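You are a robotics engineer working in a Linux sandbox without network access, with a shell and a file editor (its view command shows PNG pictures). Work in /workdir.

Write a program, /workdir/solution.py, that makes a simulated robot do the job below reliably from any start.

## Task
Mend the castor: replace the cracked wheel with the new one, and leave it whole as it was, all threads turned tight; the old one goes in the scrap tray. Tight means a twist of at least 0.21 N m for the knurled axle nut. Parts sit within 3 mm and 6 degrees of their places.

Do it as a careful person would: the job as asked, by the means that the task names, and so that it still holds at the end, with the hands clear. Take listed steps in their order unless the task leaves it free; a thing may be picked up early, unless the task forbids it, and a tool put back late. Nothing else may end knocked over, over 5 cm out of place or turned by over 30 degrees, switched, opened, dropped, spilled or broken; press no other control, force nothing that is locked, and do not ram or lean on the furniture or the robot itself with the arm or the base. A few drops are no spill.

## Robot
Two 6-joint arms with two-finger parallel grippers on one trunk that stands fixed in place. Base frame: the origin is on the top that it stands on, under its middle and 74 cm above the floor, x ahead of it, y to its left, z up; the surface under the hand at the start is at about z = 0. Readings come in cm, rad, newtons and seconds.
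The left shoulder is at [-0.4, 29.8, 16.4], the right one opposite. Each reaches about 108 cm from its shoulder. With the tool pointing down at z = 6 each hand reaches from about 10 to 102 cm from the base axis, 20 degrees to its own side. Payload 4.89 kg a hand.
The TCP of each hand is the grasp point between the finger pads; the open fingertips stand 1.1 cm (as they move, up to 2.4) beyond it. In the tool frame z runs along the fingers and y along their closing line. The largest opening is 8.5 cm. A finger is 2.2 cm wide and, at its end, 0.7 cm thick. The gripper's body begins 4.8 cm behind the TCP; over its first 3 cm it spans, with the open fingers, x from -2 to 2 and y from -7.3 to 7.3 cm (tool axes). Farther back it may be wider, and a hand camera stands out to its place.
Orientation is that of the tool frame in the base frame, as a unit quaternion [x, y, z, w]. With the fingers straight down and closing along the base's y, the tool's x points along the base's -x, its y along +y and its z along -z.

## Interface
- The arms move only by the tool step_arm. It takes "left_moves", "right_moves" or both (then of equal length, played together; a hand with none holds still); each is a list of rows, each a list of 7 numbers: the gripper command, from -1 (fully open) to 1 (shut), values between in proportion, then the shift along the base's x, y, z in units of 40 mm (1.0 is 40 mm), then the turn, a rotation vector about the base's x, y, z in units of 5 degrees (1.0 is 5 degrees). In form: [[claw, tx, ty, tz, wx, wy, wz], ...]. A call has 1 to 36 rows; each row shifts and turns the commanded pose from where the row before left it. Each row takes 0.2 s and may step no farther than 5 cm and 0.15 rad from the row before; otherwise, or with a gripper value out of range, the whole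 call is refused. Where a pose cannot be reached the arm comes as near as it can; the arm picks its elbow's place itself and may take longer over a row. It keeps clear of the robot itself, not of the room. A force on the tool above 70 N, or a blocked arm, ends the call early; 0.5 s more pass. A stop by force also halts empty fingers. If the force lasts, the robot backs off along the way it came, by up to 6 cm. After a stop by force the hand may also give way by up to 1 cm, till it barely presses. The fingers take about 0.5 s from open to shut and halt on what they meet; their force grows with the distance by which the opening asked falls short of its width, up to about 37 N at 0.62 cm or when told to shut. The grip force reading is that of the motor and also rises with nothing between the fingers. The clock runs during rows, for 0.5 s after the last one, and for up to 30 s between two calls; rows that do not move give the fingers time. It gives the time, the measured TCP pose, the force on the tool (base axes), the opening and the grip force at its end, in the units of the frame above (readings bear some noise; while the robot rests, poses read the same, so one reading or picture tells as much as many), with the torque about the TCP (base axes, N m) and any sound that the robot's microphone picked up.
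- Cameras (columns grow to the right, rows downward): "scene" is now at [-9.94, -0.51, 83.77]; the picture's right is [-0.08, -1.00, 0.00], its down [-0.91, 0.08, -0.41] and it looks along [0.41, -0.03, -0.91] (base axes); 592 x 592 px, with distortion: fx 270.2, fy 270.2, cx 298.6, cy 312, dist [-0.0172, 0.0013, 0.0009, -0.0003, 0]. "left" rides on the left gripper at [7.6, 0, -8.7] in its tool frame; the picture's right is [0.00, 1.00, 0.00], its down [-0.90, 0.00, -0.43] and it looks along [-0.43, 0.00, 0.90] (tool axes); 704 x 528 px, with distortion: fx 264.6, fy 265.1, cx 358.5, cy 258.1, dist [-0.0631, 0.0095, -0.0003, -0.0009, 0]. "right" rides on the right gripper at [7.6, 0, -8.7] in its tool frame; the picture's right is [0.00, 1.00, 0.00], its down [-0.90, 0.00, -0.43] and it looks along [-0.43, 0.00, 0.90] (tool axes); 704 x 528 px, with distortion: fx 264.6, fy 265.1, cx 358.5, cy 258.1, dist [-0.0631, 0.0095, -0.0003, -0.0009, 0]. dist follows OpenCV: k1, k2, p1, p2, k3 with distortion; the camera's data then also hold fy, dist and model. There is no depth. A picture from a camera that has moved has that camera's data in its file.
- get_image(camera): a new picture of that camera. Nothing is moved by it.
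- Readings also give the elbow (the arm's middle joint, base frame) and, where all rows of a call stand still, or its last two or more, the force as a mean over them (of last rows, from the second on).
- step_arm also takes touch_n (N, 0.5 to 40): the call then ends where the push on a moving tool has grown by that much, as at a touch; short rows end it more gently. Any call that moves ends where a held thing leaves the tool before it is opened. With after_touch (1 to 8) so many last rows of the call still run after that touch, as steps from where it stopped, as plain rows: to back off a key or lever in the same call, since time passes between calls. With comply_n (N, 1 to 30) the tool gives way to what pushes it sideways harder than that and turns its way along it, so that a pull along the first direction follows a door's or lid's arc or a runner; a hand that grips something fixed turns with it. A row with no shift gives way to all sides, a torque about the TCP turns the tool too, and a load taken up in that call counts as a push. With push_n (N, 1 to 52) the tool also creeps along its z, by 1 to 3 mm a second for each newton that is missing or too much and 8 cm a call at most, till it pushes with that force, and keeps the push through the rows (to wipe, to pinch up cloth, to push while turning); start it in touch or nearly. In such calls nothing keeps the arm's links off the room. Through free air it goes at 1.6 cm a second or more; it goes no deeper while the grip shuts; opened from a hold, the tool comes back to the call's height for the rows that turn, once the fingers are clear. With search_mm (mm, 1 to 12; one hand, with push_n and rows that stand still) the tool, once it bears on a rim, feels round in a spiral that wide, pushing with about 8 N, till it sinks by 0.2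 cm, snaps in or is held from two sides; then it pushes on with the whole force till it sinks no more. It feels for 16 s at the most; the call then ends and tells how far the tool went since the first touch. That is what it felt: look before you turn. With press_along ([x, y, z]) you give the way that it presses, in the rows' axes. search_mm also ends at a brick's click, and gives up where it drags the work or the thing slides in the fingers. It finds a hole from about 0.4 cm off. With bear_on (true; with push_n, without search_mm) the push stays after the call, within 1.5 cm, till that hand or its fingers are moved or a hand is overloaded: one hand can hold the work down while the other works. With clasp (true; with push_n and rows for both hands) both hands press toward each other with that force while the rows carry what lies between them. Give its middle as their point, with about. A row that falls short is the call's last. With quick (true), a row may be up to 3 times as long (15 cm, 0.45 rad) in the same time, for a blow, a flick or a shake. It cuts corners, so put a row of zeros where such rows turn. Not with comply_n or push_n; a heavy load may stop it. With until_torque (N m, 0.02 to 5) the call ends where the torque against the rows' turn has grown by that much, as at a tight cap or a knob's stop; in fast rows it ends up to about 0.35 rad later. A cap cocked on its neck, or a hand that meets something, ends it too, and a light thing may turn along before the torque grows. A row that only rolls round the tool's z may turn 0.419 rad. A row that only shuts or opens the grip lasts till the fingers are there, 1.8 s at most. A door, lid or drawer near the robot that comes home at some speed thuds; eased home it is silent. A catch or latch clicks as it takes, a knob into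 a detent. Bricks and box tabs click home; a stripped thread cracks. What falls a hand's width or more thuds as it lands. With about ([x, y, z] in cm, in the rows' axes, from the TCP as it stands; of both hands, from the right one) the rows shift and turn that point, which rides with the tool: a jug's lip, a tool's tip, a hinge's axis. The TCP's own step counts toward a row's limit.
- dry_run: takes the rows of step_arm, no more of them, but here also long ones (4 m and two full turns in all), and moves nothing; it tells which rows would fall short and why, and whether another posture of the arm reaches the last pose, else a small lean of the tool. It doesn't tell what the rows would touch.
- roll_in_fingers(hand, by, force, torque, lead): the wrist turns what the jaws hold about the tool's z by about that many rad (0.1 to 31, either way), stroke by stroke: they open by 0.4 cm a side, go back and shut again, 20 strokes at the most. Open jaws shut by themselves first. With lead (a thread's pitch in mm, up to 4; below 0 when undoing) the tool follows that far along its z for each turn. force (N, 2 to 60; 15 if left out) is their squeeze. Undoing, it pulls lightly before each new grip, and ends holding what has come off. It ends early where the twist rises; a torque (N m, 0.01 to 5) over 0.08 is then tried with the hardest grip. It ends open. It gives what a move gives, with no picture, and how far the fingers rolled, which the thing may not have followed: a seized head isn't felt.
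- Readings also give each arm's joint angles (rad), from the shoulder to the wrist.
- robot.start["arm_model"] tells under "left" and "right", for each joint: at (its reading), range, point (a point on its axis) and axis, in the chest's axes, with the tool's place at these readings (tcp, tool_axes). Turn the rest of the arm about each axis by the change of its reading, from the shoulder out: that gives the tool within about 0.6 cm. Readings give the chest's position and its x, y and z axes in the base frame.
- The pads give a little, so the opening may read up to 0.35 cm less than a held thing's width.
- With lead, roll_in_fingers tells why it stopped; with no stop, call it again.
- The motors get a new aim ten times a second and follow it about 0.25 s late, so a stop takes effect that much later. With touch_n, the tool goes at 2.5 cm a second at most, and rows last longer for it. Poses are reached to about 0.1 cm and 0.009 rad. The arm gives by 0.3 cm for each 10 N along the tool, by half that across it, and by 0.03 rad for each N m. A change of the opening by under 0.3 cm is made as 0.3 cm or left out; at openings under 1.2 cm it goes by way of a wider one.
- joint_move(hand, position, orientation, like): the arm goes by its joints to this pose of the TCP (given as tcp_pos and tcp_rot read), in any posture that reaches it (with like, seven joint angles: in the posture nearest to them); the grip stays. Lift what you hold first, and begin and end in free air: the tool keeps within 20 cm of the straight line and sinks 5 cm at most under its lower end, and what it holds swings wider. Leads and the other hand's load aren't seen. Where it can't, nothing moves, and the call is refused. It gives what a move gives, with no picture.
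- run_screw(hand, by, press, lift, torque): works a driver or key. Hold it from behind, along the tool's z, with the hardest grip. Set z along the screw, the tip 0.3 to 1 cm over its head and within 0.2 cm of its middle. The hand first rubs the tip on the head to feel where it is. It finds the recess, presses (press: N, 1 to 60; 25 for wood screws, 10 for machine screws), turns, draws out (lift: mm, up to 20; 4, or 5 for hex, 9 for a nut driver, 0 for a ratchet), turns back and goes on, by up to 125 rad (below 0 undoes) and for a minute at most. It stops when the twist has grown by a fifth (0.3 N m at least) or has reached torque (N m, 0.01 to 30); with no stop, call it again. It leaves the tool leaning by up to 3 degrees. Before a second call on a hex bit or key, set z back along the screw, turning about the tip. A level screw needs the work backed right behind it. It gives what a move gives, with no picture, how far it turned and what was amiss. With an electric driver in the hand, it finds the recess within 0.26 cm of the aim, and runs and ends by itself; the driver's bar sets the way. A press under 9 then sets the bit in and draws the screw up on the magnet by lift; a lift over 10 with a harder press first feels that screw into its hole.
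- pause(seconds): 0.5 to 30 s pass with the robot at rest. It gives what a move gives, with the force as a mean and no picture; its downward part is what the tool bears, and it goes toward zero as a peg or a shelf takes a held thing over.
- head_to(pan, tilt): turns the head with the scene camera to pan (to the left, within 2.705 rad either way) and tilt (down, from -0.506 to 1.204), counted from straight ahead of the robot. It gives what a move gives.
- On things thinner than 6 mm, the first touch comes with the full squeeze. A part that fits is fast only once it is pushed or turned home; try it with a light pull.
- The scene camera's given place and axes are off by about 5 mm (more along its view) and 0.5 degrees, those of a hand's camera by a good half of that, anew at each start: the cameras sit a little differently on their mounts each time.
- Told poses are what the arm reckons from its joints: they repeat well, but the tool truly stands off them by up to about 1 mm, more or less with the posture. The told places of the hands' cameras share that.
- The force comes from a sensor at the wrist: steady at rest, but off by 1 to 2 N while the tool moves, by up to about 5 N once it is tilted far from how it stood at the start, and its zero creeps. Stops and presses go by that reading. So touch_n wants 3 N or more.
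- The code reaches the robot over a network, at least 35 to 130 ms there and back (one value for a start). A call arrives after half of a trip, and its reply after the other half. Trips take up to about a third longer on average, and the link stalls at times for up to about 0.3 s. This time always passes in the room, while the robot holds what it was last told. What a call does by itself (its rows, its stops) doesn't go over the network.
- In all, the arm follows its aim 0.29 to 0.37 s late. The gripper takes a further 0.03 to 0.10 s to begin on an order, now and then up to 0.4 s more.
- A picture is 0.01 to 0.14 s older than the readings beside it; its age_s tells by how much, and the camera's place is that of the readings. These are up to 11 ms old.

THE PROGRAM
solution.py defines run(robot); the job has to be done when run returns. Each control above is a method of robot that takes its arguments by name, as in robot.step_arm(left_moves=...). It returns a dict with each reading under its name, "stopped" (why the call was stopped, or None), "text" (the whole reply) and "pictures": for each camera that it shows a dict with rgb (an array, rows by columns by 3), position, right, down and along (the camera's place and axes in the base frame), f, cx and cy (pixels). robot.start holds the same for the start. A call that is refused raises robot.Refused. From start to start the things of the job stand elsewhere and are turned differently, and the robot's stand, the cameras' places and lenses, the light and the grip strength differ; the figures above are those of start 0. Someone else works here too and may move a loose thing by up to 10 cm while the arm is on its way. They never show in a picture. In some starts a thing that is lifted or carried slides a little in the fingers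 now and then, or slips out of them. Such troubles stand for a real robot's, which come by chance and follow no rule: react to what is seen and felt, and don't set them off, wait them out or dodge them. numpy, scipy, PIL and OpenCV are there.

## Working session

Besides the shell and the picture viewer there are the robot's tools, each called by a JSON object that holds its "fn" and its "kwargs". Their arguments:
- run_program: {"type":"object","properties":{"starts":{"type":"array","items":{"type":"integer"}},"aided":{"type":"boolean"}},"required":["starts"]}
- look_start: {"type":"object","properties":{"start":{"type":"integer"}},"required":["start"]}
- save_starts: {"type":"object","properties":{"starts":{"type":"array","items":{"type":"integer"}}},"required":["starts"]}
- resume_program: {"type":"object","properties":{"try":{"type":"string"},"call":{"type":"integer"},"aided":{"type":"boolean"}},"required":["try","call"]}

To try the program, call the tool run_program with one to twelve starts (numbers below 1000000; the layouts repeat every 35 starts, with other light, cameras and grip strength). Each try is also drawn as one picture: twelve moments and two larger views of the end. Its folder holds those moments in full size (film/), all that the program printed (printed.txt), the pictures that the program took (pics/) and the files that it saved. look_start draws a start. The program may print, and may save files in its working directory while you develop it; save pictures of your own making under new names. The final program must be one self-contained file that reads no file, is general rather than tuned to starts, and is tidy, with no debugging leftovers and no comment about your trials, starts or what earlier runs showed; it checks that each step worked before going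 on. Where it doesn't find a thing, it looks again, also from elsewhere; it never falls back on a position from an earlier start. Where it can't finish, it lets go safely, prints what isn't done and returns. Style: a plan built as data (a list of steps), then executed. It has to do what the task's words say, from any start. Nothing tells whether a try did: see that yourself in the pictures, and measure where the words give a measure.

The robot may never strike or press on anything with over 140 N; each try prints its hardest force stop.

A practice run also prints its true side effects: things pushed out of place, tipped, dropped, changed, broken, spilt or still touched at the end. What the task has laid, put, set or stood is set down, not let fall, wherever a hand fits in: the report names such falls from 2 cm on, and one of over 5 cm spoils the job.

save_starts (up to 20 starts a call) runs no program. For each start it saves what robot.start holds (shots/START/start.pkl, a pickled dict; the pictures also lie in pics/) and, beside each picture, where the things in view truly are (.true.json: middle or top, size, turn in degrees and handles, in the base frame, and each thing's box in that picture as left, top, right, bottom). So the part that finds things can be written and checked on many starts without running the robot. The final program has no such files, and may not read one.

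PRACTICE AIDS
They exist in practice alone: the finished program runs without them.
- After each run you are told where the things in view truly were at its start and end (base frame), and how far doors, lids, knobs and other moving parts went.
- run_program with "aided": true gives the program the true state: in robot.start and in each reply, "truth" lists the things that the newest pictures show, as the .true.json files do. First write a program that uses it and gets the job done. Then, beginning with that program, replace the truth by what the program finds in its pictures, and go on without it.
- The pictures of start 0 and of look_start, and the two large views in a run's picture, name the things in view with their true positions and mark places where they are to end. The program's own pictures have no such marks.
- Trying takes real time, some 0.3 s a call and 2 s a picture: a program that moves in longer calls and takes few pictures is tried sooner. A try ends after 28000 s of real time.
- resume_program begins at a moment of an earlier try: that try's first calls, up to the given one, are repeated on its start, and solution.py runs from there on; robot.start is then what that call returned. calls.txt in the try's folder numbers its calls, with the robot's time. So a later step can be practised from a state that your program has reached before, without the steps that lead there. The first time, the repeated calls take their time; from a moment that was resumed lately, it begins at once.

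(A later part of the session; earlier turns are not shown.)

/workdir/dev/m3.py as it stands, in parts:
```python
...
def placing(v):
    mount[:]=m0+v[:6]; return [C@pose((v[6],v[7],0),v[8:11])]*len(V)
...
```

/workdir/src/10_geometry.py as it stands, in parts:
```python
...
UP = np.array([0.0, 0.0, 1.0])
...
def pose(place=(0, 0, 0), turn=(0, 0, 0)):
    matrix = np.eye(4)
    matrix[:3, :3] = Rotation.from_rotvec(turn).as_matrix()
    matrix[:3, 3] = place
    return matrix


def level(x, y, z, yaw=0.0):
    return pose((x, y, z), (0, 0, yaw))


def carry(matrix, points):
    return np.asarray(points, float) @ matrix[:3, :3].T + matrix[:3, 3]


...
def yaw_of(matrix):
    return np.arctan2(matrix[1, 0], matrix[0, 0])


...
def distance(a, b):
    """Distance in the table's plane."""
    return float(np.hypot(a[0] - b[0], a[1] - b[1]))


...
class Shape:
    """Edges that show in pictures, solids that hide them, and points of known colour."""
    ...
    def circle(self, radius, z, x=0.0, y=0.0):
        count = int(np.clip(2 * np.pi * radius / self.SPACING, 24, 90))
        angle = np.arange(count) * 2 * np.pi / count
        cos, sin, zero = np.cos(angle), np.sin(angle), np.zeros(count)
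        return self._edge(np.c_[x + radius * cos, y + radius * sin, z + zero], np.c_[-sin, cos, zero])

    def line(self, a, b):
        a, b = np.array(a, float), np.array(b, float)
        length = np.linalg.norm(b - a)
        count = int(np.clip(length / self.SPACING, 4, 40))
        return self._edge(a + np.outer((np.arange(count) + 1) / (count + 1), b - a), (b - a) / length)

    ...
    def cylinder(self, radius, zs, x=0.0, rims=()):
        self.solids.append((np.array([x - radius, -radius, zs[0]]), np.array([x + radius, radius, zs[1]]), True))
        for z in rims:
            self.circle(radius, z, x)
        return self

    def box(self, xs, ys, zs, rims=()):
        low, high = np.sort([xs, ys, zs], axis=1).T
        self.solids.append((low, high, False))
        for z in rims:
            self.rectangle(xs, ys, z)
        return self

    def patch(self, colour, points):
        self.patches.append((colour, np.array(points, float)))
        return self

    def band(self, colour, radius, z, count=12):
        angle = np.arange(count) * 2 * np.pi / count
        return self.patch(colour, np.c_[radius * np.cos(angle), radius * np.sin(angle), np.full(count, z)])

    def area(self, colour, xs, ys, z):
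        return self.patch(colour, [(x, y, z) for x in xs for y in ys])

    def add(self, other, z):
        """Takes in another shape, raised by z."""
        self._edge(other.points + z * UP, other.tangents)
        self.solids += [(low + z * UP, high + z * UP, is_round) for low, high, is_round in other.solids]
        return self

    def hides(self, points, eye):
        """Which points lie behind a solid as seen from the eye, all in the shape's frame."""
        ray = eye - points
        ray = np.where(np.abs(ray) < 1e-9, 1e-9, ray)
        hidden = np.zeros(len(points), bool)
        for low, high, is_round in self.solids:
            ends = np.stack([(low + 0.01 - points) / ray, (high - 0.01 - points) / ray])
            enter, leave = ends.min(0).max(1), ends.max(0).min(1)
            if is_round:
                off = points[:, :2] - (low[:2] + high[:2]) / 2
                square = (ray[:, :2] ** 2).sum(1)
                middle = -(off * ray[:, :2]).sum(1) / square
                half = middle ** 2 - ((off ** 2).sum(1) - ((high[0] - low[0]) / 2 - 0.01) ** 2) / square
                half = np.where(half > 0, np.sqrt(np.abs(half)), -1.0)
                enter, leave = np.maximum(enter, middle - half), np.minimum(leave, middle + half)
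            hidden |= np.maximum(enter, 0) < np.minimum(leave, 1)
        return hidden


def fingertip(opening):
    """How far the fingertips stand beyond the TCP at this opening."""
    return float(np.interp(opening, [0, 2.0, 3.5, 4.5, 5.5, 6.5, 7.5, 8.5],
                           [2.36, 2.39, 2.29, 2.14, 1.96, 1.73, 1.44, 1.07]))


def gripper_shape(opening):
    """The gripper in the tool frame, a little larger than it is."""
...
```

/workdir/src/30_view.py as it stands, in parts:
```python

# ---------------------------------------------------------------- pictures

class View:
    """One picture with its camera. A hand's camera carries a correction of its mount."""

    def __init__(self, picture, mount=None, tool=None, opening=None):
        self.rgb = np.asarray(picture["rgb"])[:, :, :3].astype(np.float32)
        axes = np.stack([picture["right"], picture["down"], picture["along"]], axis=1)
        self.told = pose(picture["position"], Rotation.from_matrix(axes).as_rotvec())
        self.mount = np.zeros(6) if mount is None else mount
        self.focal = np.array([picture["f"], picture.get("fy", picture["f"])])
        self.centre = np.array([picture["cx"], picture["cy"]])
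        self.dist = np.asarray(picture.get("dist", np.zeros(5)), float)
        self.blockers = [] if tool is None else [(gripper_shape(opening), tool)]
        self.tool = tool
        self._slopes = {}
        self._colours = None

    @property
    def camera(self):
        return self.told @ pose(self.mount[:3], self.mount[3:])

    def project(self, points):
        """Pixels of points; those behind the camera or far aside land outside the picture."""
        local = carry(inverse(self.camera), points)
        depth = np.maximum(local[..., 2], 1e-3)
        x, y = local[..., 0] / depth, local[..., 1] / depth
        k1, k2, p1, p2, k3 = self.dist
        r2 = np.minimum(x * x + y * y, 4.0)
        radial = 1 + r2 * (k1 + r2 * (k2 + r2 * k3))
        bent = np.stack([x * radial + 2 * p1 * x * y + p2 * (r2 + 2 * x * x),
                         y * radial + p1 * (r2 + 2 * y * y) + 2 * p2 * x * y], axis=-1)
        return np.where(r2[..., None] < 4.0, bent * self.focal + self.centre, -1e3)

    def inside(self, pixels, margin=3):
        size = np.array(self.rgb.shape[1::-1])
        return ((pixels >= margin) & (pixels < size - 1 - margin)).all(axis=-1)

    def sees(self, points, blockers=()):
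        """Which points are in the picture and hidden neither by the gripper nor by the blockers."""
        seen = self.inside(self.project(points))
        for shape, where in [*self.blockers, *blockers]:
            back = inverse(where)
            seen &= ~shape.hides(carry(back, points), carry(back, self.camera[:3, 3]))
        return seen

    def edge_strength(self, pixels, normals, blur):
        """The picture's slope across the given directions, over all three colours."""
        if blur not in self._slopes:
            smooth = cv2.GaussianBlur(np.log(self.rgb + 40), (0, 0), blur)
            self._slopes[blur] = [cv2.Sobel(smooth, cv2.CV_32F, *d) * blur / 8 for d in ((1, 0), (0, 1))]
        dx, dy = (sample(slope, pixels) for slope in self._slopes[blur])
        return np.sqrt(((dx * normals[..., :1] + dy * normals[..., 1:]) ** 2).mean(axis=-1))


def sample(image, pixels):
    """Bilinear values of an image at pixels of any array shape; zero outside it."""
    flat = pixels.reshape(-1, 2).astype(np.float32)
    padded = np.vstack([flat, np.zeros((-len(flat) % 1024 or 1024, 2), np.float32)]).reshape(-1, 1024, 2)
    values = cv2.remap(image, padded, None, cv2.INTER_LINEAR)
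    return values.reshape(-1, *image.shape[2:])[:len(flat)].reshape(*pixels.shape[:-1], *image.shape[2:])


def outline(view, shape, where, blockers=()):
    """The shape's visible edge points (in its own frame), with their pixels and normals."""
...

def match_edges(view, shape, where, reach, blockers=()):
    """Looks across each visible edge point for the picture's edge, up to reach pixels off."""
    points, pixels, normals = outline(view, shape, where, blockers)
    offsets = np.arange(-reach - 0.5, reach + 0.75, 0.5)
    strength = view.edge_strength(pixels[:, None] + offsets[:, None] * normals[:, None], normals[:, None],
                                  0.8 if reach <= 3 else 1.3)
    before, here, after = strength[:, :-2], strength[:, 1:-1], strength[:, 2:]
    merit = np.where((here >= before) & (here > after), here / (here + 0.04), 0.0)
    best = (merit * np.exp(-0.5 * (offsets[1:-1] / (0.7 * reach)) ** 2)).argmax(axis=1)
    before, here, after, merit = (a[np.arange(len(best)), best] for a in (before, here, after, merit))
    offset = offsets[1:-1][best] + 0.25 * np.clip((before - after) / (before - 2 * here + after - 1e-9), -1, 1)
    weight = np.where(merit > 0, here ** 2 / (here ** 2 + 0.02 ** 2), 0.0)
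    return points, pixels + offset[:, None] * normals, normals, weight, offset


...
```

View /tmp/a.png

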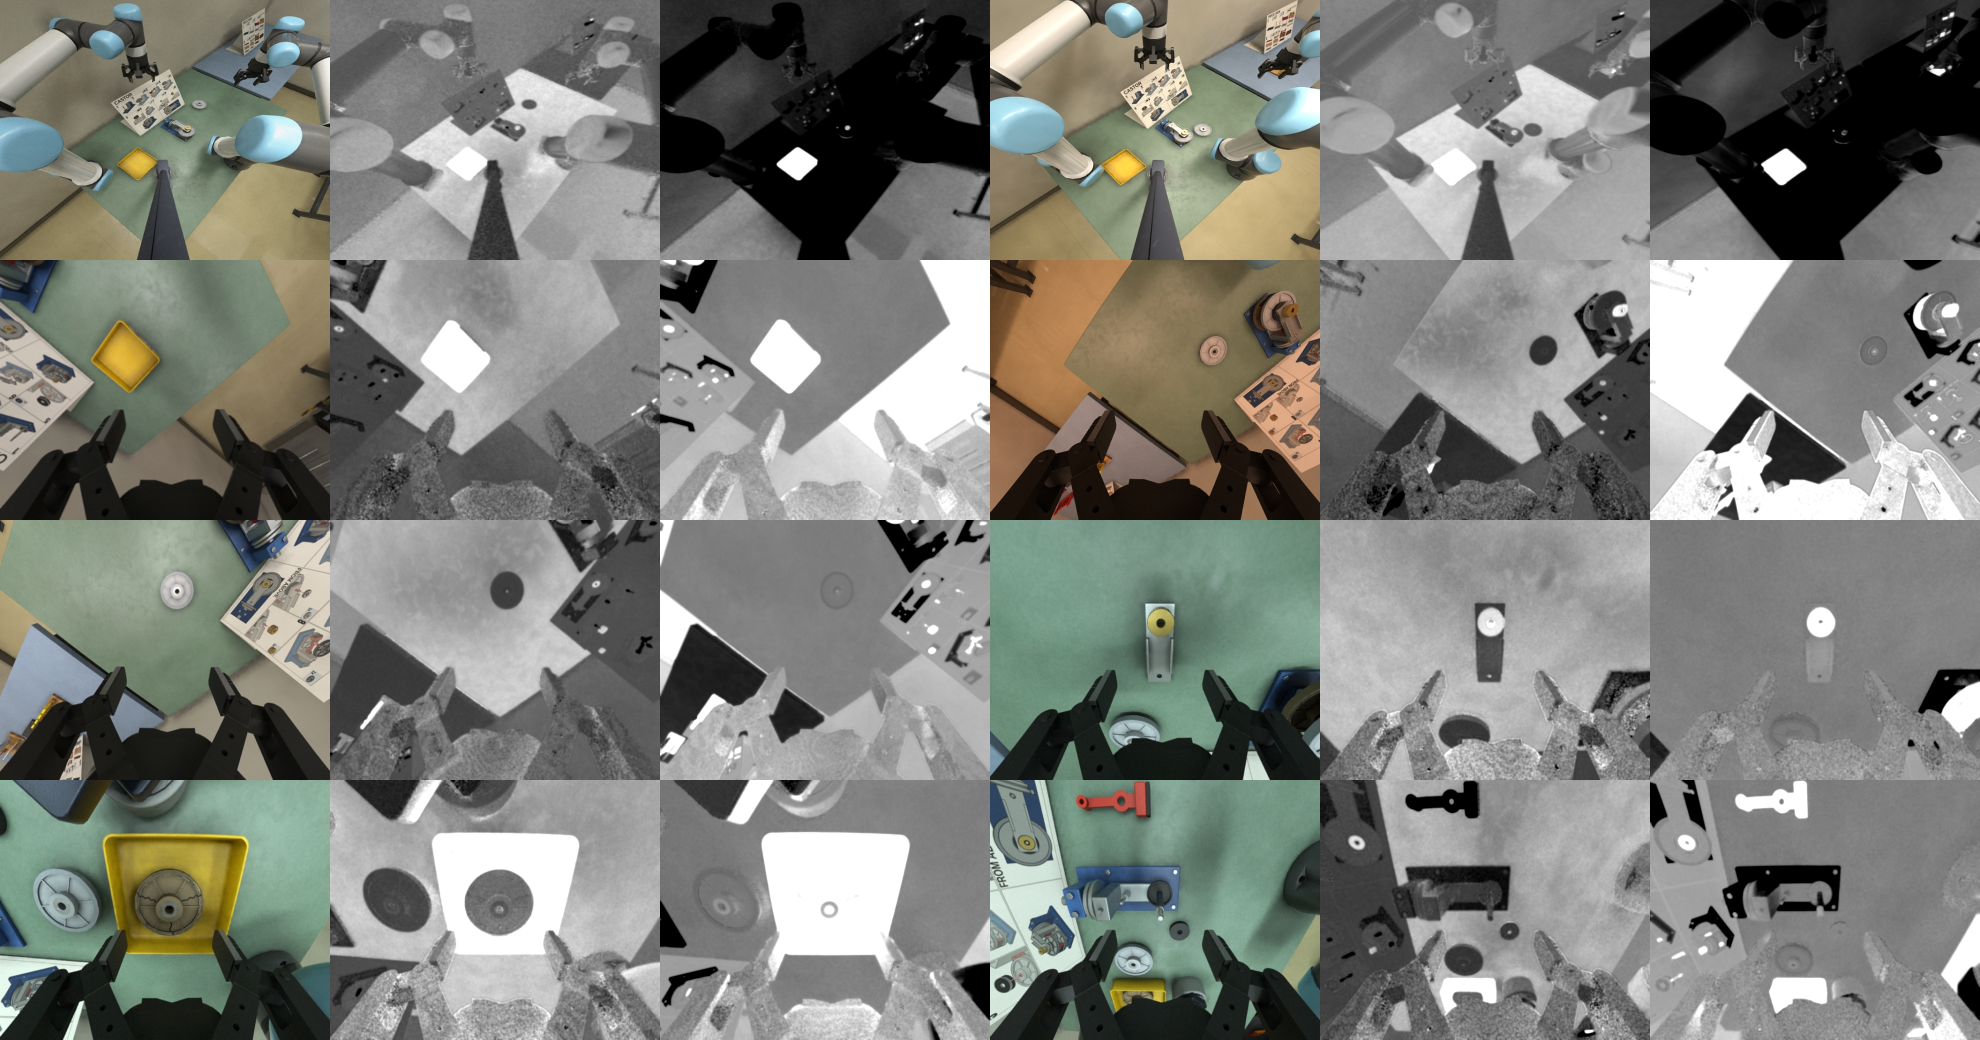

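```bash
cd /workdir && python3 - <<'E'
import re
p='src/10_geometry.py'; s=open(p).read()
s=s.replace('''    def patch(self, colour, points):''','''    def patch(self, colour, points):''')
s=s.replace('''        self.solids += [(low + z * UP, high + z * UP, is_round) for low, high, is_round in other.solids]
        return self
''','''        self.solids += [(low + z * UP, high + z * UP, is_round) for low, high, is_round in other.solids]
        return self

    def gap(self, columns, margin=1.0):
        """Least sideways distance between the solids and columns (x, y, height of their top)."""
        least = np.inf
        for low, high, is_round in self.solids:
            off = np.abs(columns[columns[:, 2] + margin > low[2], :2] - (low[:2] + high[:2]) / 2)
            half = (high[:2] - low[:2]) / 2
            gaps = np.hypot(*off.T) - half[0] if is_round else np.hypot(*np.maximum(off - half, 0).T)
            least = min(least, gaps.min(initial=np.inf))
        return least

    def columns(self):
        """Points all over the tops of the solids."""
        found = []
        for low, high, is_round in self.solids:
            xs, ys = (np.linspace(low[k], high[k], int(high[k] - low[k]) + 3) for k in (0, 1))
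            tops = np.array([(x, y, high[2]) for x in xs for y in ys])
            if is_round:
                middle, radius = (low[:2] + high[:2]) / 2, (high[0] - low[0]) / 2
                off = tops[:, :2] - middle
                tops[:, :2] = middle + off * (radius / np.maximum(np.hypot(*off.T), radius))[:, None]
            found.append(tops)
        return np.vstack(found)
''')
open(p,'w').write(s)
E
cat > src/20_shapes.py <<'E'


# ---------------------------------------------------------------- the castor and its parts
# A part's origin is at its foot, in the middle of its axle hole; x points to the castor's swivel.

def nut_shape():
    shape = Shape().cylinder(1.48, (0, 1.6), rims=(0, 1.6)).circle(0.45, 1.6)
    return shape.band("brass", 1.0, 1.6).band("table", 2.5, 0)


def washer_shape():
    shape = Shape().cylinder(1.32, (0, 0.5), rims=(0, 0.5)).circle(0.5, 0.5)
    return shape.band("steel", 0.9, 0.5).band("table", 2.0, 0)


def plate_shape():
    shape = Shape().box((-1.8, 9.45), (-1.8, 1.8), (0, 0.7), rims=(0, 0.7))
    for side in (-1, 1):
        shape.box((2.3, 7.4), (side * 1.47, side * 1.77), (0.7, 1.58), rims=(1.58,))
    shape.circle(0.5, 0.7).circle(0.43, 0.7, x=8.4)
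    shape.area("steel", (-1.2, 1.2, 3, 5, 7, 9), (-1.0, 1.0), 0.7)
    return shape.area("table", (-1, 1.5, 4, 6.5, 9), (-2.9, 2.9), 0).area("table", (-2.6, 10.3), (-1, 1), 0)


def guard_shape():
    shape = Shape().cylinder(2.38, (0, 1.05), rims=(0, 1.05)).circle(0.6, 1.05)
    return shape.band("black", 1.6, 1.05).band("table", 3.3, 0)


def wheel_shape(colour):
    shape = Shape().cylinder(5.0, (0.85, 1.95), rims=(0.85, 1.95)).circle(4.33, 1.95)
    shape.cylinder(1.88, (0, 2.8), rims=(2.8,)).circle(1.25, 2.8).circle(0.67, 2.8)
    return shape.band(colour, 2.8, 1.9, 10).band(colour, 4.4, 1.9, 14).band("table", 6.6, 0, 16)


def brake_shape():
    shape = Shape().box((-4.58, -2.45), (-2.1, 2.1), (0, 2.0), rims=(0, 2.0))
    shape.line((-4.05, -2.1, 2.0), (-4.05, 2.1, 2.0))
    shape.box((-2.6, -0.9), (-0.85, 0.85), (0.8, 1.35)).box((1.1, 5.4), (-0.6, 0.6), (0.8, 1.35))
    for side in (-1, 1):
        shape.line((1.3, side * 0.6, 1.35), (5.2, side * 0.6, 1.35))
    shape.cylinder(1.37, (0.8, 1.35), rims=(1.35,)).circle(0.67, 1.35)
    shape.cylinder(0.85, (0, 2.05), x=6.0, rims=(2.05,)).circle(0.4, 2.05, x=6.0)
    shape.area("red", (-3.3,), (-1.5, -0.5, 0.5, 1.5), 2.05).area("red", (-1.6, 1.6, 2.6, 3.6, 4.6), (0,), 1.3)
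    return shape.area("table", (2.5, 4.0, 6.0), (-1.9, 1.9), 0)


def frame_shape():
    """What stays on the table: base plate, post, swivel, clamp block and axle."""
    shape = Shape().box((-4.0, 16.4), (-4.5, 4.5), (0, 0.7), rims=(0, 0.7))
    shape.box((7.4, 9.4), (-1.7, 1.7), (0.7, 9.35), rims=(9.35,))
    shape.box((12.0, 15.0), (-2.3, 2.3), (0.7, 8.0))
    shape.box((9.4, 11.3), (-3.3, 3.3), (2.6, 9.3)).box((-1.8, 9.4), (-1.8, 1.8), (0.7, 2.5))
    shape.box((14.6, 16.4), (-0.9, 0.9), (5.0, 6.9))
    shape.cylinder(2.4, (2.5, 3.5)).cylinder(0.55, (2.5, 11.6)).cylinder(0.55, (2.5, 7.2), x=6.0)
    shape.area("blue", (5.5, 8, 12.5, 15.5), (-3.8, 3.8), 0.7).area("blue", (13, 14.2), (-1.5, 1.5), 8.0)
    return shape.area("table", (-2, 3, 8, 13), (-7.5, 7.5), 0).area("table", (-7.5,), (-3, 3), 0)


def castor_shape(parts):
    """The whole castor, with these parts on their seats."""
    shape = frame_shape()
    for part in parts:
        shape.add(part.shape, part.seat)
    shape.band("brass", 0.9, 12.2).band("grey", 4.0, 8.2)
    return shape.area("steel", (3, 5, 7, 9), (-0.8, 0.8), 10.1)


def tray_shape():
    shape = Shape().box((-8, 8), (-8, 8), (0, 0.4))
    for side in (-1, 1):
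        shape.box((side * 7.6, side * 8), (-8, 8), (0, 4)).box((-8, 8), (side * 7.6, side * 8), (0, 4))
        for z in (0, 4):
            shape.line((side * 8, -7, z), (side * 8, 7, z)).line((-7, side * 8, z), (7, side * 8, z))
        shape.area("table", (side * 11,), (-5, 0, 5), 0).area("table", (-5, 0, 5), (side * 11,), 0)
        shape.area("yellow", (side * 6.6,), (-6.6, 0, 6.6), 3).area("yellow", (0,), (side * 6.6,), 3)
    return shape
E
python3 - <<'E'
p='/workdir/src/30_view.py'; s=open(p).read()
head='''

# ---------------------------------------------------------------- pictures

# Least and most greenness, warmth and lightness (logarithmic), counted from the table's colour.
COLOURS = {
    "table": ((-0.085, -0.07, -1.4), (0.12, 0.07, 0.7)),
    "grey": ((-0.25, -0.09, -0.5), (-0.085, 0.09, 1.2)),
    "steel": ((-0.25, -0.09, -1.0), (-0.075, 0.11, 1.2)),
    "black": ((-0.30, -0.12, -3.0), (-0.07, 0.12, -0.35)),
    "brass": ((-0.16, 0.11, -0.9), (0.25, 0.65, 1.0)),
    "brown": ((-0.22, 0.10, -1.4), (0.03, 0.45, 0.3)),
    "yellow": ((0.05, 0.38, -1.0), (0.80, 1.30, 0.8)),
    "red": ((-1.20, 0.25, -1.5), (-0.25, 1.20, 0.6)),
    "blue": ((-0.50, -0.80, -1.8), (0.00, -0.13, 0.6)),
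}
COLOUR_BLUR = np.array([0.03, 0.04, 0.2])


class View:
    """One picture with its camera, the correction of the camera's mount, and the table's colour in it."""

    def __init__(self, picture, mount, table_colour=None, blockers=()):
        self.rgb = np.asarray(picture["rgb"])[:, :, :3].astype(np.float32)
        axes = np.stack([picture["right"], picture["down"], picture["along"]], axis=1)
        self.told = pose(picture["position"], Rotation.from_matrix(axes).as_rotvec())
        self.mount = mount
        self.focal = np.array([picture["f"], picture.get("fy", picture["f"])])
        self.centre = np.array([picture["cx"], picture["cy"]])
        self.dist = np.asarray(picture.get("dist", np.zeros(5)), float)
        self.blockers = blockers
        self._slopes = {}
        red, green, blue = np.log(cv2.GaussianBlur(self.rgb, (0, 0), 0.9) + 4).transpose(2, 0, 1)
        self.colours = np.dstack([green - (red + blue) / 2, (red - blue) / 2, (red + green + blue) / 3])
        self.table_colour = self._commonest_green() if table_colour is None else table_colour

    def _commonest_green(self):
        ahead = np.mgrid[5:70, -45:45, 0:1].reshape(3, -1).T
        colours = sample(self.colours, self.project(ahead[self.sees(ahead)]))
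        alike = np.abs(colours[::10, None, :2] - colours[:, :2]).max(axis=2) < 0.035
        best = (alike @ (np.clip(colours[:, 0] - 0.05, 0, 0.12) * (colours[:, 2] > 3.9))).argmax()
        return np.median(colours[alike[best]], axis=0)
'''
i=s.index('    @property\n    def camera')
s=head+'\n'+s[i:]
s=s.replace('''    def edge_strength(self''','''    def likeness(self, colour, points):
        """From 0 to 1, how much the picture has this colour at the points."""
        low, high = COLOURS[colour]
        found = sample(self.colours, self.project(points)) - self.table_colour
        return np.clip(0.5 + np.minimum(found - low, high - found) / COLOUR_BLUR, 0, 1).prod(axis=-1)

    def edge_strength(self''')
i=s.index('def match_edges')
s=s[:i]+'''def best_shift(view, pixels, normals, span):
    """The shift, by up to span pixels, that lays an outline best on the picture's edges."""
    shifts = np.mgrid[-span:span + 1:1.5, -span:span + 1:1.5].reshape(2, -1).T
    skip = len(pixels) // 250 + 1
    strength = view.edge_strength(pixels[::skip] + shifts[:, None], normals[::skip], 1.3)
    merit = (strength / (strength + 0.05)).sum(axis=1) * (1 - 0.1 * (shifts ** 2).sum(axis=1) / span ** 2)
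    return shifts[merit.argmax()]


def match_edges(view, shape, where, reach, blockers=(), span=0):
    """Looks across each visible edge point for the picture's edge, up to reach pixels off."""
    points, pixels, normals = outline(view, shape, where, blockers)
    if span:
        pixels = pixels + best_shift(view, pixels, normals, span)
    offsets = np.arange(-reach - 0.5, reach + 0.75, 0.5)
    strength = view.edge_strength(pixels[:, None] + offsets[:, None] * normals[:, None], normals[:, None],
                                  0.8 if reach <= 3 else 1.3)
    before, here, after = strength[:, :-2], strength[:, 1:-1], strength[:, 2:]
    merit = np.where((here >= before) & (here > after), here / (here + 0.04), 0.0)
    best = (merit * np.exp(-0.5 * (offsets[1:-1] / (0.7 * reach)) ** 2)).argmax(axis=1)
    before, here, after, merit = (a[np.arange(len(best)), best] for a in (before, here, after, merit))
    offset = offsets[1:-1][best] + 0.25 * np.clip((before - after) / (before - 2 * here + after - 1e-9), -1, 1)
    weight = np.where(merit > 0, here ** 2 / (here ** 2 + 0.02 ** 2), 0.0)
    return points, pixels + offset[:, None] * normals, normals, weight, offset


def align(shape, views, placing, spread, span=12, blockers=()):
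    """Least-squares fit of a shape's edges to pictures in which it lies up to span pixels off.

    placing(values) gives the shape's pose; the values start at zero and are held there as weakly
    as spread says. Returns the pose and the share of its edge points that the pictures bear out.
    """
    values, spread = np.zeros(len(spread)), np.array(spread, float)

    def matched(reach, within=0):
        where = placing(values)
        return [match_edges(view, shape, where, reach, blockers, within) for view in views]

    def errors(scaled, matches, softness):
        parts, where = [scaled], placing(scaled * spread)
        for view, (points, targets, normals, weight, _) in zip(views, matches):
            error = ((view.project(carry(where, points)) - targets) * normals).sum(axis=1)
            parts.append(np.sign(error) * softness * np.sqrt(weight * np.log1p((error / softness) ** 2)))
        return np.concatenate(parts)

    for reach, within, softness in ((5, span, 4.0), (5, 0, 1.2), (4, 0, 1.0), (3, 0, 0.7), (2, 0, 0.5), (2, 0, 0.5)):
        values = spread * optimize.least_squares(errors, values / spread, args=(matched(reach, within), softness),
                                                 max_nfev=12).x
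    agree = np.concatenate([weight * (np.abs(offset) < 0.9) for *_, weight, offset in matched(2)])
    return placing(values), float(agree.mean()) if len(agree) >= 20 else 0.0


def search(shape, views, middle, radius, yaws=(0.0,), step=0.4, count=3):
    """The likeliest places of a shape on the table, judged by its colours: (merit, pose), best first."""
    inner = int(radius / step)
    rim = int(max(np.hypot(*points[:, :2].T).max() for _, points in shape.patches) / step) + 2
    axis = np.arange(-inner - rim, inner + rim + 1) * step
    plane = np.stack(np.meshgrid(middle[0] + axis, middle[1] + axis, [0.0], indexing="ij"), -1).reshape(-1, 3)
    totals = {colour: 0.0 for colour, _ in shape.patches}
    for colour, points in shape.patches:
        cells = plane + points[0, 2] * UP
        seen = np.array([view.sees(cells) for view in views])
        likeness = (seen * [view.likeness(colour, cells) for view in views]).sum(axis=0)
        likeness = np.where(seen.any(axis=0), likeness / np.maximum(seen.sum(axis=0), 1), 0.25)
        likeness = likeness.reshape(len(axis), -1).astype(np.float32)
        corners = [np.round(carry(level(0, 0, 0, yaw), points)[:, :2] / step).astype(int) + rim for yaw in yaws]
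        totals[colour] += np.array([sum(likeness[i:i + 2 * inner + 1, j:j + 2 * inner + 1] for i, j in turned)
                                    for turned in corners])
    shares = [total / sum(len(p) for c, p in shape.patches if c == colour) for colour, total in totals.items()]
    merit = np.prod(shares, axis=0) ** (1 / len(shares))
    best = ndimage.gaussian_filter(merit.max(axis=0), 1.0)
    peaks = np.argwhere((best == ndimage.maximum_filter(best, int(5 / step))) & (best > 0.3))
    peaks = sorted(peaks, key=lambda peak: -best[tuple(peak)])[:count]
    return [(float(best[i, j]), level(middle[0] + axis[i + rim], middle[1] + axis[j + rim], 0,
                                      yaws[merit[:, i, j].argmax()])) for i, j in peaks]
'''
open(p,'w').write(s)
E
cat > src/25_parts.py <<'E'


@dataclass(eq=False)
class Part:
    name: str
    shape: Shape
    seat: float              # height of its foot on the axle
    width: float             # between the fingers
    bite: float              # height of the fingertips above its foot
    grip_x: float = 0.0      # where it is gripped, from its axle hole
    is_round: bool = True
    place: str = "axle"      # axle, hand, table or tray
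    where: np.ndarray = None

    @property
    def grip(self):
        """The hand's pose in the part's frame."""
        return level(self.grip_x, 0, self.bite + fingertip(self.width))

    @property
    def height(self):
        return max(high[2] for _, high, _ in self.shape.solids)


def make_parts():
    parts = [
        Part("cracked wheel", wheel_shape("brown"), 2.9, 3.78, 2.12),
        Part("brake block", brake_shape(), 4.92, 4.2, 0.5, grip_x=-3.55, is_round=False),
        Part("outer wheel", wheel_shape("grey"), 6.23, 3.78, 2.12),
        Part("thread guard", guard_shape(), 8.3, 4.76, 0.2),
        Part("fork plate", plate_shape(), 9.4, 3.6, 0.2, grip_x=4.2, is_round=False),
        Part("washer", washer_shape(), 10.1, 2.65, 0.08),
        Part("nut", nut_shape(), 10.6, 2.96, 0.3),
        Part("new wheel", wheel_shape("grey"), 2.9, 3.78, 2.12, place="table"),
    ]
    return {part.name: part for part in parts}
E
cat > dev/util.py <<'E'
import pickle,glob,sys,json,time
import numpy as np, cv2
from scipy.spatial.transform import Rotation
def load_src(upto='90'):
    g=sys.modules[__name__].__dict__
    exec(compile(''.join(open(f).read() for f in sorted(glob.glob('/workdir/src/*.py')) if f.split('/')[-1][:2]<upto),'src','exec'),g); return g
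load_src()
np.set_printoptions(precision=3,suppress=True,linewidth=220)
def shots(run): return pickle.load(open(glob.glob(f'/workdir/runs/{run}*/shots.pkl')[0],'rb'))
def mkview(s,mount=None,colour=None):
    T=np.eye(4); T[:3,:3]=Rotation.from_quat(s['q']).as_matrix(); T[:3,3]=s['p']
    v=View(s['pic'],np.zeros(6) if mount is None else mount,colour,[(gripper_shape(s['opening']),T)]); v.tool=T
    return v
def rectify(v,where,xs,ys,z,res=40,grid=True):
    X,Y=np.meshgrid(np.arange(xs[0],xs[1],1/res),np.arange(ys[1],ys[0],-1/res))
    px=v.project(carry(where,np.stack([X,Y,X*0+z],-1))).astype(np.float32)
    im=np.clip(cv2.remap(v.rgb,px,None,cv2.INTER_CUBIC),0,255).astype(np.uint8)
    if grid:
        for x in range(int(np.ceil(xs[0])),int(xs[1])+1):
            c=int((x-xs[0])*res); im[::4,min(c,im.shape[1]-1)]=(255,0,255); cv2.putText(im,str(x),(c+2,12),0,0.45,(255,255,0),1)
        for y in range(int(np.ceil(ys[0])),int(ys[1])+1):
            r=int((ys[1]-y)*res); im[min(r,im.shape[0]-1),::4]=(255,0,255); cv2.putText(im,str(y),(2,r-2),0,0.45,(255,255,0),1)
    return im
def overlay(v,shape,where,size=400,tag='',blockers=(),pad=12):
    _,px,_=outline(v,shape,where,blockers); al=v.project(carry(where,shape.points)); al=al[v.inside(al)]
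    if not len(al): al=np.array([[0,0],[700,500.]])
    c=(al.min(0)+al.max(0))/2; h=(al.max(0)-al.min(0)).max()/2+pad; k=size/(2*h)
    M=np.array([[k,0,-k*(c[0]-h)],[0,k,-k*(c[1]-h)]]); im=np.clip(cv2.warpAffine(v.rgb,M,(size,size),flags=cv2.INTER_CUBIC),0,255).astype(np.uint8)
    for p in (px-c+h)*k: cv2.circle(im,(int(p[0]*16),int(p[1]*16)),14,(255,0,255),-1,cv2.LINE_AA,4)
    cv2.putText(im,tag,(3,14),0,0.5,(255,255,0),1); return im
def tile(ims,out='/tmp/a.png',W=2000):
    w=max(i.shape[1] for i in ims);h=max(i.shape[0] for i in ims); cols=min(len(ims),max(1,W//w)); M=np.zeros((-(-len(ims)//cols)*h,cols*w,3),np.uint8)
    for k,i in enumerate(ims): M[(k//cols)*h:(k//cols)*h+i.shape[0],(k%cols)*w:(k%cols)*w+i.shape[1]]=i
    cv2.imwrite(out,M[:,:,::-1])
E
cat > dev/t_scene.py <<'E'
import sys; sys.path.insert(0,'/workdir/dev')
from util import *
parts=make_parts(); whole=castor_shape([p for p in parts.values() if p.place=='axle'])
for n in [int(a) for a in sys.argv[1:]] or [k for k in range(35) if k!=10]:
    st=pickle.load(open(f'shots/{n}/start.pkl','rb'))
    T={t['name']:t for t in json.load(open(glob.glob(f'shots/{n}/pics/*scene*.true.json')[0]))['things']}
    t0=time.time()
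    v=View(st['pictures']['scene'],np.zeros(6))
    out=[]
    for sh,yaws,t,dy,per in ((whole,np.arange(48)*np.pi/24,T['knurled axle nut'],90,360),(tray_shape(),np.arange(12)*np.pi/24,T['scrap tray'],0,90),(parts['new wheel'].shape,(0,),T['new wheel'],0,1e-9)):
        f=search(sh,[v],(35,0),65,yaws,step=0.6); c=t.get('centre') or t['top']
        out.append(('none' if not f else f"{distance(f[0][1][:3,3],c):5.1f} {(np.degrees(yaw_of(f[0][1]))-t['yaw']-dy+per/2)%per-per/2:4.0f} "+str([round(m,2) for m,_ in f])).ljust(32))
    print(n,v.table_colour,*out,round(time.time()-t0,1))
E
python3 dev/t_scene.py
```

```text
0 [0.169 0.017 4.741]   0.8    0 [0.82, 0.57, 0.51]      0.9   -8 [0.93, 0.45, 0.42]      0.8   -0 [0.88, 0.69, 0.64]    0.6
1 [0.163 0.051 4.607]   0.1    0 [0.82, 0.54, 0.53]      1.3   -8 [0.92, 0.45]            0.8   -0 [0.88, 0.69, 0.65]    0.6
2 [0.182 0.043 4.657]   1.3    0 [0.81, 0.53, 0.51]      1.4   -8 [0.9, 0.43]             1.3   -0 [0.89, 0.69, 0.65]    0.5
3 [0.167 0.008 4.736]   1.3   -8 [0.79, 0.55, 0.5]       1.4   -8 [0.91, 0.45, 0.43]      1.1   -0 [0.72, 0.69, 0.61]    0.6
4 [ 0.164 -0.029  4.901]   0.1    0 [0.82, 0.57, 0.48]      1.1   -8 [0.93, 0.43]            0.6    0 [0.9, 0.69, 0.64]     0.6
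5 [0.156 0.005 4.799]   0.5    0 [0.8, 0.53, 0.47]       0.1    0 [0.91, 0.45, 0.43]      0.8   -0 [0.83, 0.68, 0.6]     0.5
6 [0.15  0.051 4.694]   1.3    0 [0.8, 0.53, 0.48]       0.5   -8 [0.9]                   2.2    0 [0.89, 0.68, 0.6]     0.6
7 [0.18  0.017 4.802]   0.9   -0 [0.83, 0.53, 0.49]      0.5   -8 [0.85]                  1.4   -0 [0.93, 0.66, 0.64]    0.5
8 [0.171 0.003 4.716]   1.3    0 [0.81, 0.56, 0.48]      1.8   -8 [0.91, 0.43]            2.5    0 [0.89, 0.69, 0.6]     0.6
9 [0.159 0.    4.869]   0.6    0 [0.79, 0.47, 0.46]      1.3   -8 [0.93, 0.65, 0.45]      1.4   -0 [0.88, 0.69, 0.62]    0.6
11 [0.16  0.011 4.758]   0.6    0 [0.8, 0.56, 0.47]       0.9   -8 [0.91]                  1.3   -0 [0.87, 0.69, 0.62]    0.5
12 [0.169 0.033 4.673]   0.5    0 [0.8, 0.58, 0.5]        0.1   -8 [0.91, 0.45, 0.43]      0.7   -0 [0.89, 0.69, 0.61]    0.5
13 [ 0.156 -0.016  4.882]   1.8    0 [0.81, 0.55, 0.52]      1.0   -8 [0.94, 0.43]            1.6   -0 [0.9, 0.68, 0.61]     0.6
14 [ 0.169 -0.041  4.668]   0.9   -0 [0.83, 0.59, 0.48]      0.1   -8 [0.86]                  0.8   -0 [0.92, 0.64, 0.64]    0.5
15 [0.176 0.041 4.728]   0.7    0 [0.81, 0.54, 0.52]      1.3   -8 [0.9, 0.43]             1.6   -0 [0.84, 0.69, 0.59]    0.5
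16 [0.188 0.067 4.731]   0.6    0 [0.84, 0.49, 0.48]      0.4   -8 [0.92, 0.53, 0.46]      1.1   -0 [0.9, 0.68, 0.62]     0.5
17 [0.141 0.034 4.697]   0.4   -0 [0.83, 0.6, 0.5]        2.0    0 [0.88, 0.32]            0.6    0 [0.91, 0.64, 0.64]    0.6
18 [0.16  0.03  4.634]   0.9    0 [0.81, 0.58, 0.51]      1.2   -8 [0.93, 0.45, 0.44]      1.5   -0 [0.89, 0.69, 0.61]    0.5
19 [0.165 0.026 4.742]   0.8   -8 [0.8, 0.45, 0.44]       0.7    0 [0.93, 0.43]            0.2   -0 [0.89, 0.68, 0.63]    0.5
20 [0.158 0.061 4.948]   1.3   -8 [0.69, 0.5, 0.44]       0.3    0 [0.93, 0.46, 0.46]      0.2   -0 [0.87, 0.68, 0.63]    0.6
21 [ 0.162 -0.015  4.762]   0.6   -8 [0.81, 0.54, 0.51]      1.3   -8 [0.94, 0.45, 0.43]      0.6   -0 [0.88, 0.69, 0.61]    0.6
22 [0.165 0.006 4.768]   0.9    0 [0.8, 0.53, 0.5]        1.2   -8 [0.93, 0.46, 0.42]      2.1   -0 [0.87, 0.69, 0.6]     0.5
23 [0.186 0.063 4.683]   0.9    0 [0.82, 0.5, 0.5]        1.7   -8 [0.91, 0.44, 0.43]      0.9   -0 [0.88, 0.7, 0.66]     0.6
24 [0.173 0.072 4.897]   0.8   -8 [0.61, 0.49, 0.47]      0.5    8 [0.91]                  0.8   -0 [0.89, 0.69, 0.62]    0.5
25 [ 0.15  -0.008  4.709]   0.9   -0 [0.82, 0.63, 0.53]      0.5   -8 [0.85]                  0.9    0 [0.91, 0.66, 0.63]    0.6
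26 [ 0.199 -0.067  4.701]   0.4   -0 [0.83, 0.59, 0.48]      0.7   -8 [0.86]                  0.3   -0 [0.88, 0.66, 0.63]    0.5
27 [0.185 0.019 4.69 ]   1.3    0 [0.82, 0.53, 0.47]      1.3    0 [0.92, 0.43]            1.5    0 [0.88, 0.68, 0.63]    0.5
28 [ 0.175 -0.001  4.72 ]   1.3    0 [0.82, 0.53, 0.48]      2.4   -8 [0.91, 0.45, 0.43]      1.3    0 [0.9, 0.68, 0.61]     0.5
29 [ 0.147 -0.01   4.802]   0.6    0 [0.81, 0.56, 0.53]      1.4   -8 [0.94, 0.43, 0.42]      1.1   -0 [0.88, 0.69, 0.63]    0.6
30 [0.158 0.024 4.583]   0.4   -0 [0.83, 0.63, 0.52]      1.1   -8 [0.85]                  0.4    0 [0.92, 0.68, 0.63]    0.5
31 [0.167 0.03  4.733]   1.9    0 [0.81, 0.59, 0.51]      1.9   -8 [0.93, 0.44, 0.43]      2.1   -0 [0.89, 0.69, 0.62]    0.5
32 [0.135 0.056 4.853]   0.6    0 [0.8, 0.58, 0.53]       0.5   -8 [0.94, 0.43, 0.43]      1.0   -0 [0.9, 0.69, 0.6]      0.5
33 [0.172 0.017 4.664]   0.8    0 [0.8, 0.53, 0.5]        0.9    0 [0.92, 0.43]            0.9    0 [0.9, 0.69, 0.61]     0.6
34 [0.189 0.007 4.749]   0.1    0 [0.8, 0.51, 0.5]        0.5   -8 [0.91, 0.44, 0.43]      0.9    0 [0.79, 0.69, 0.65]    0.5
```

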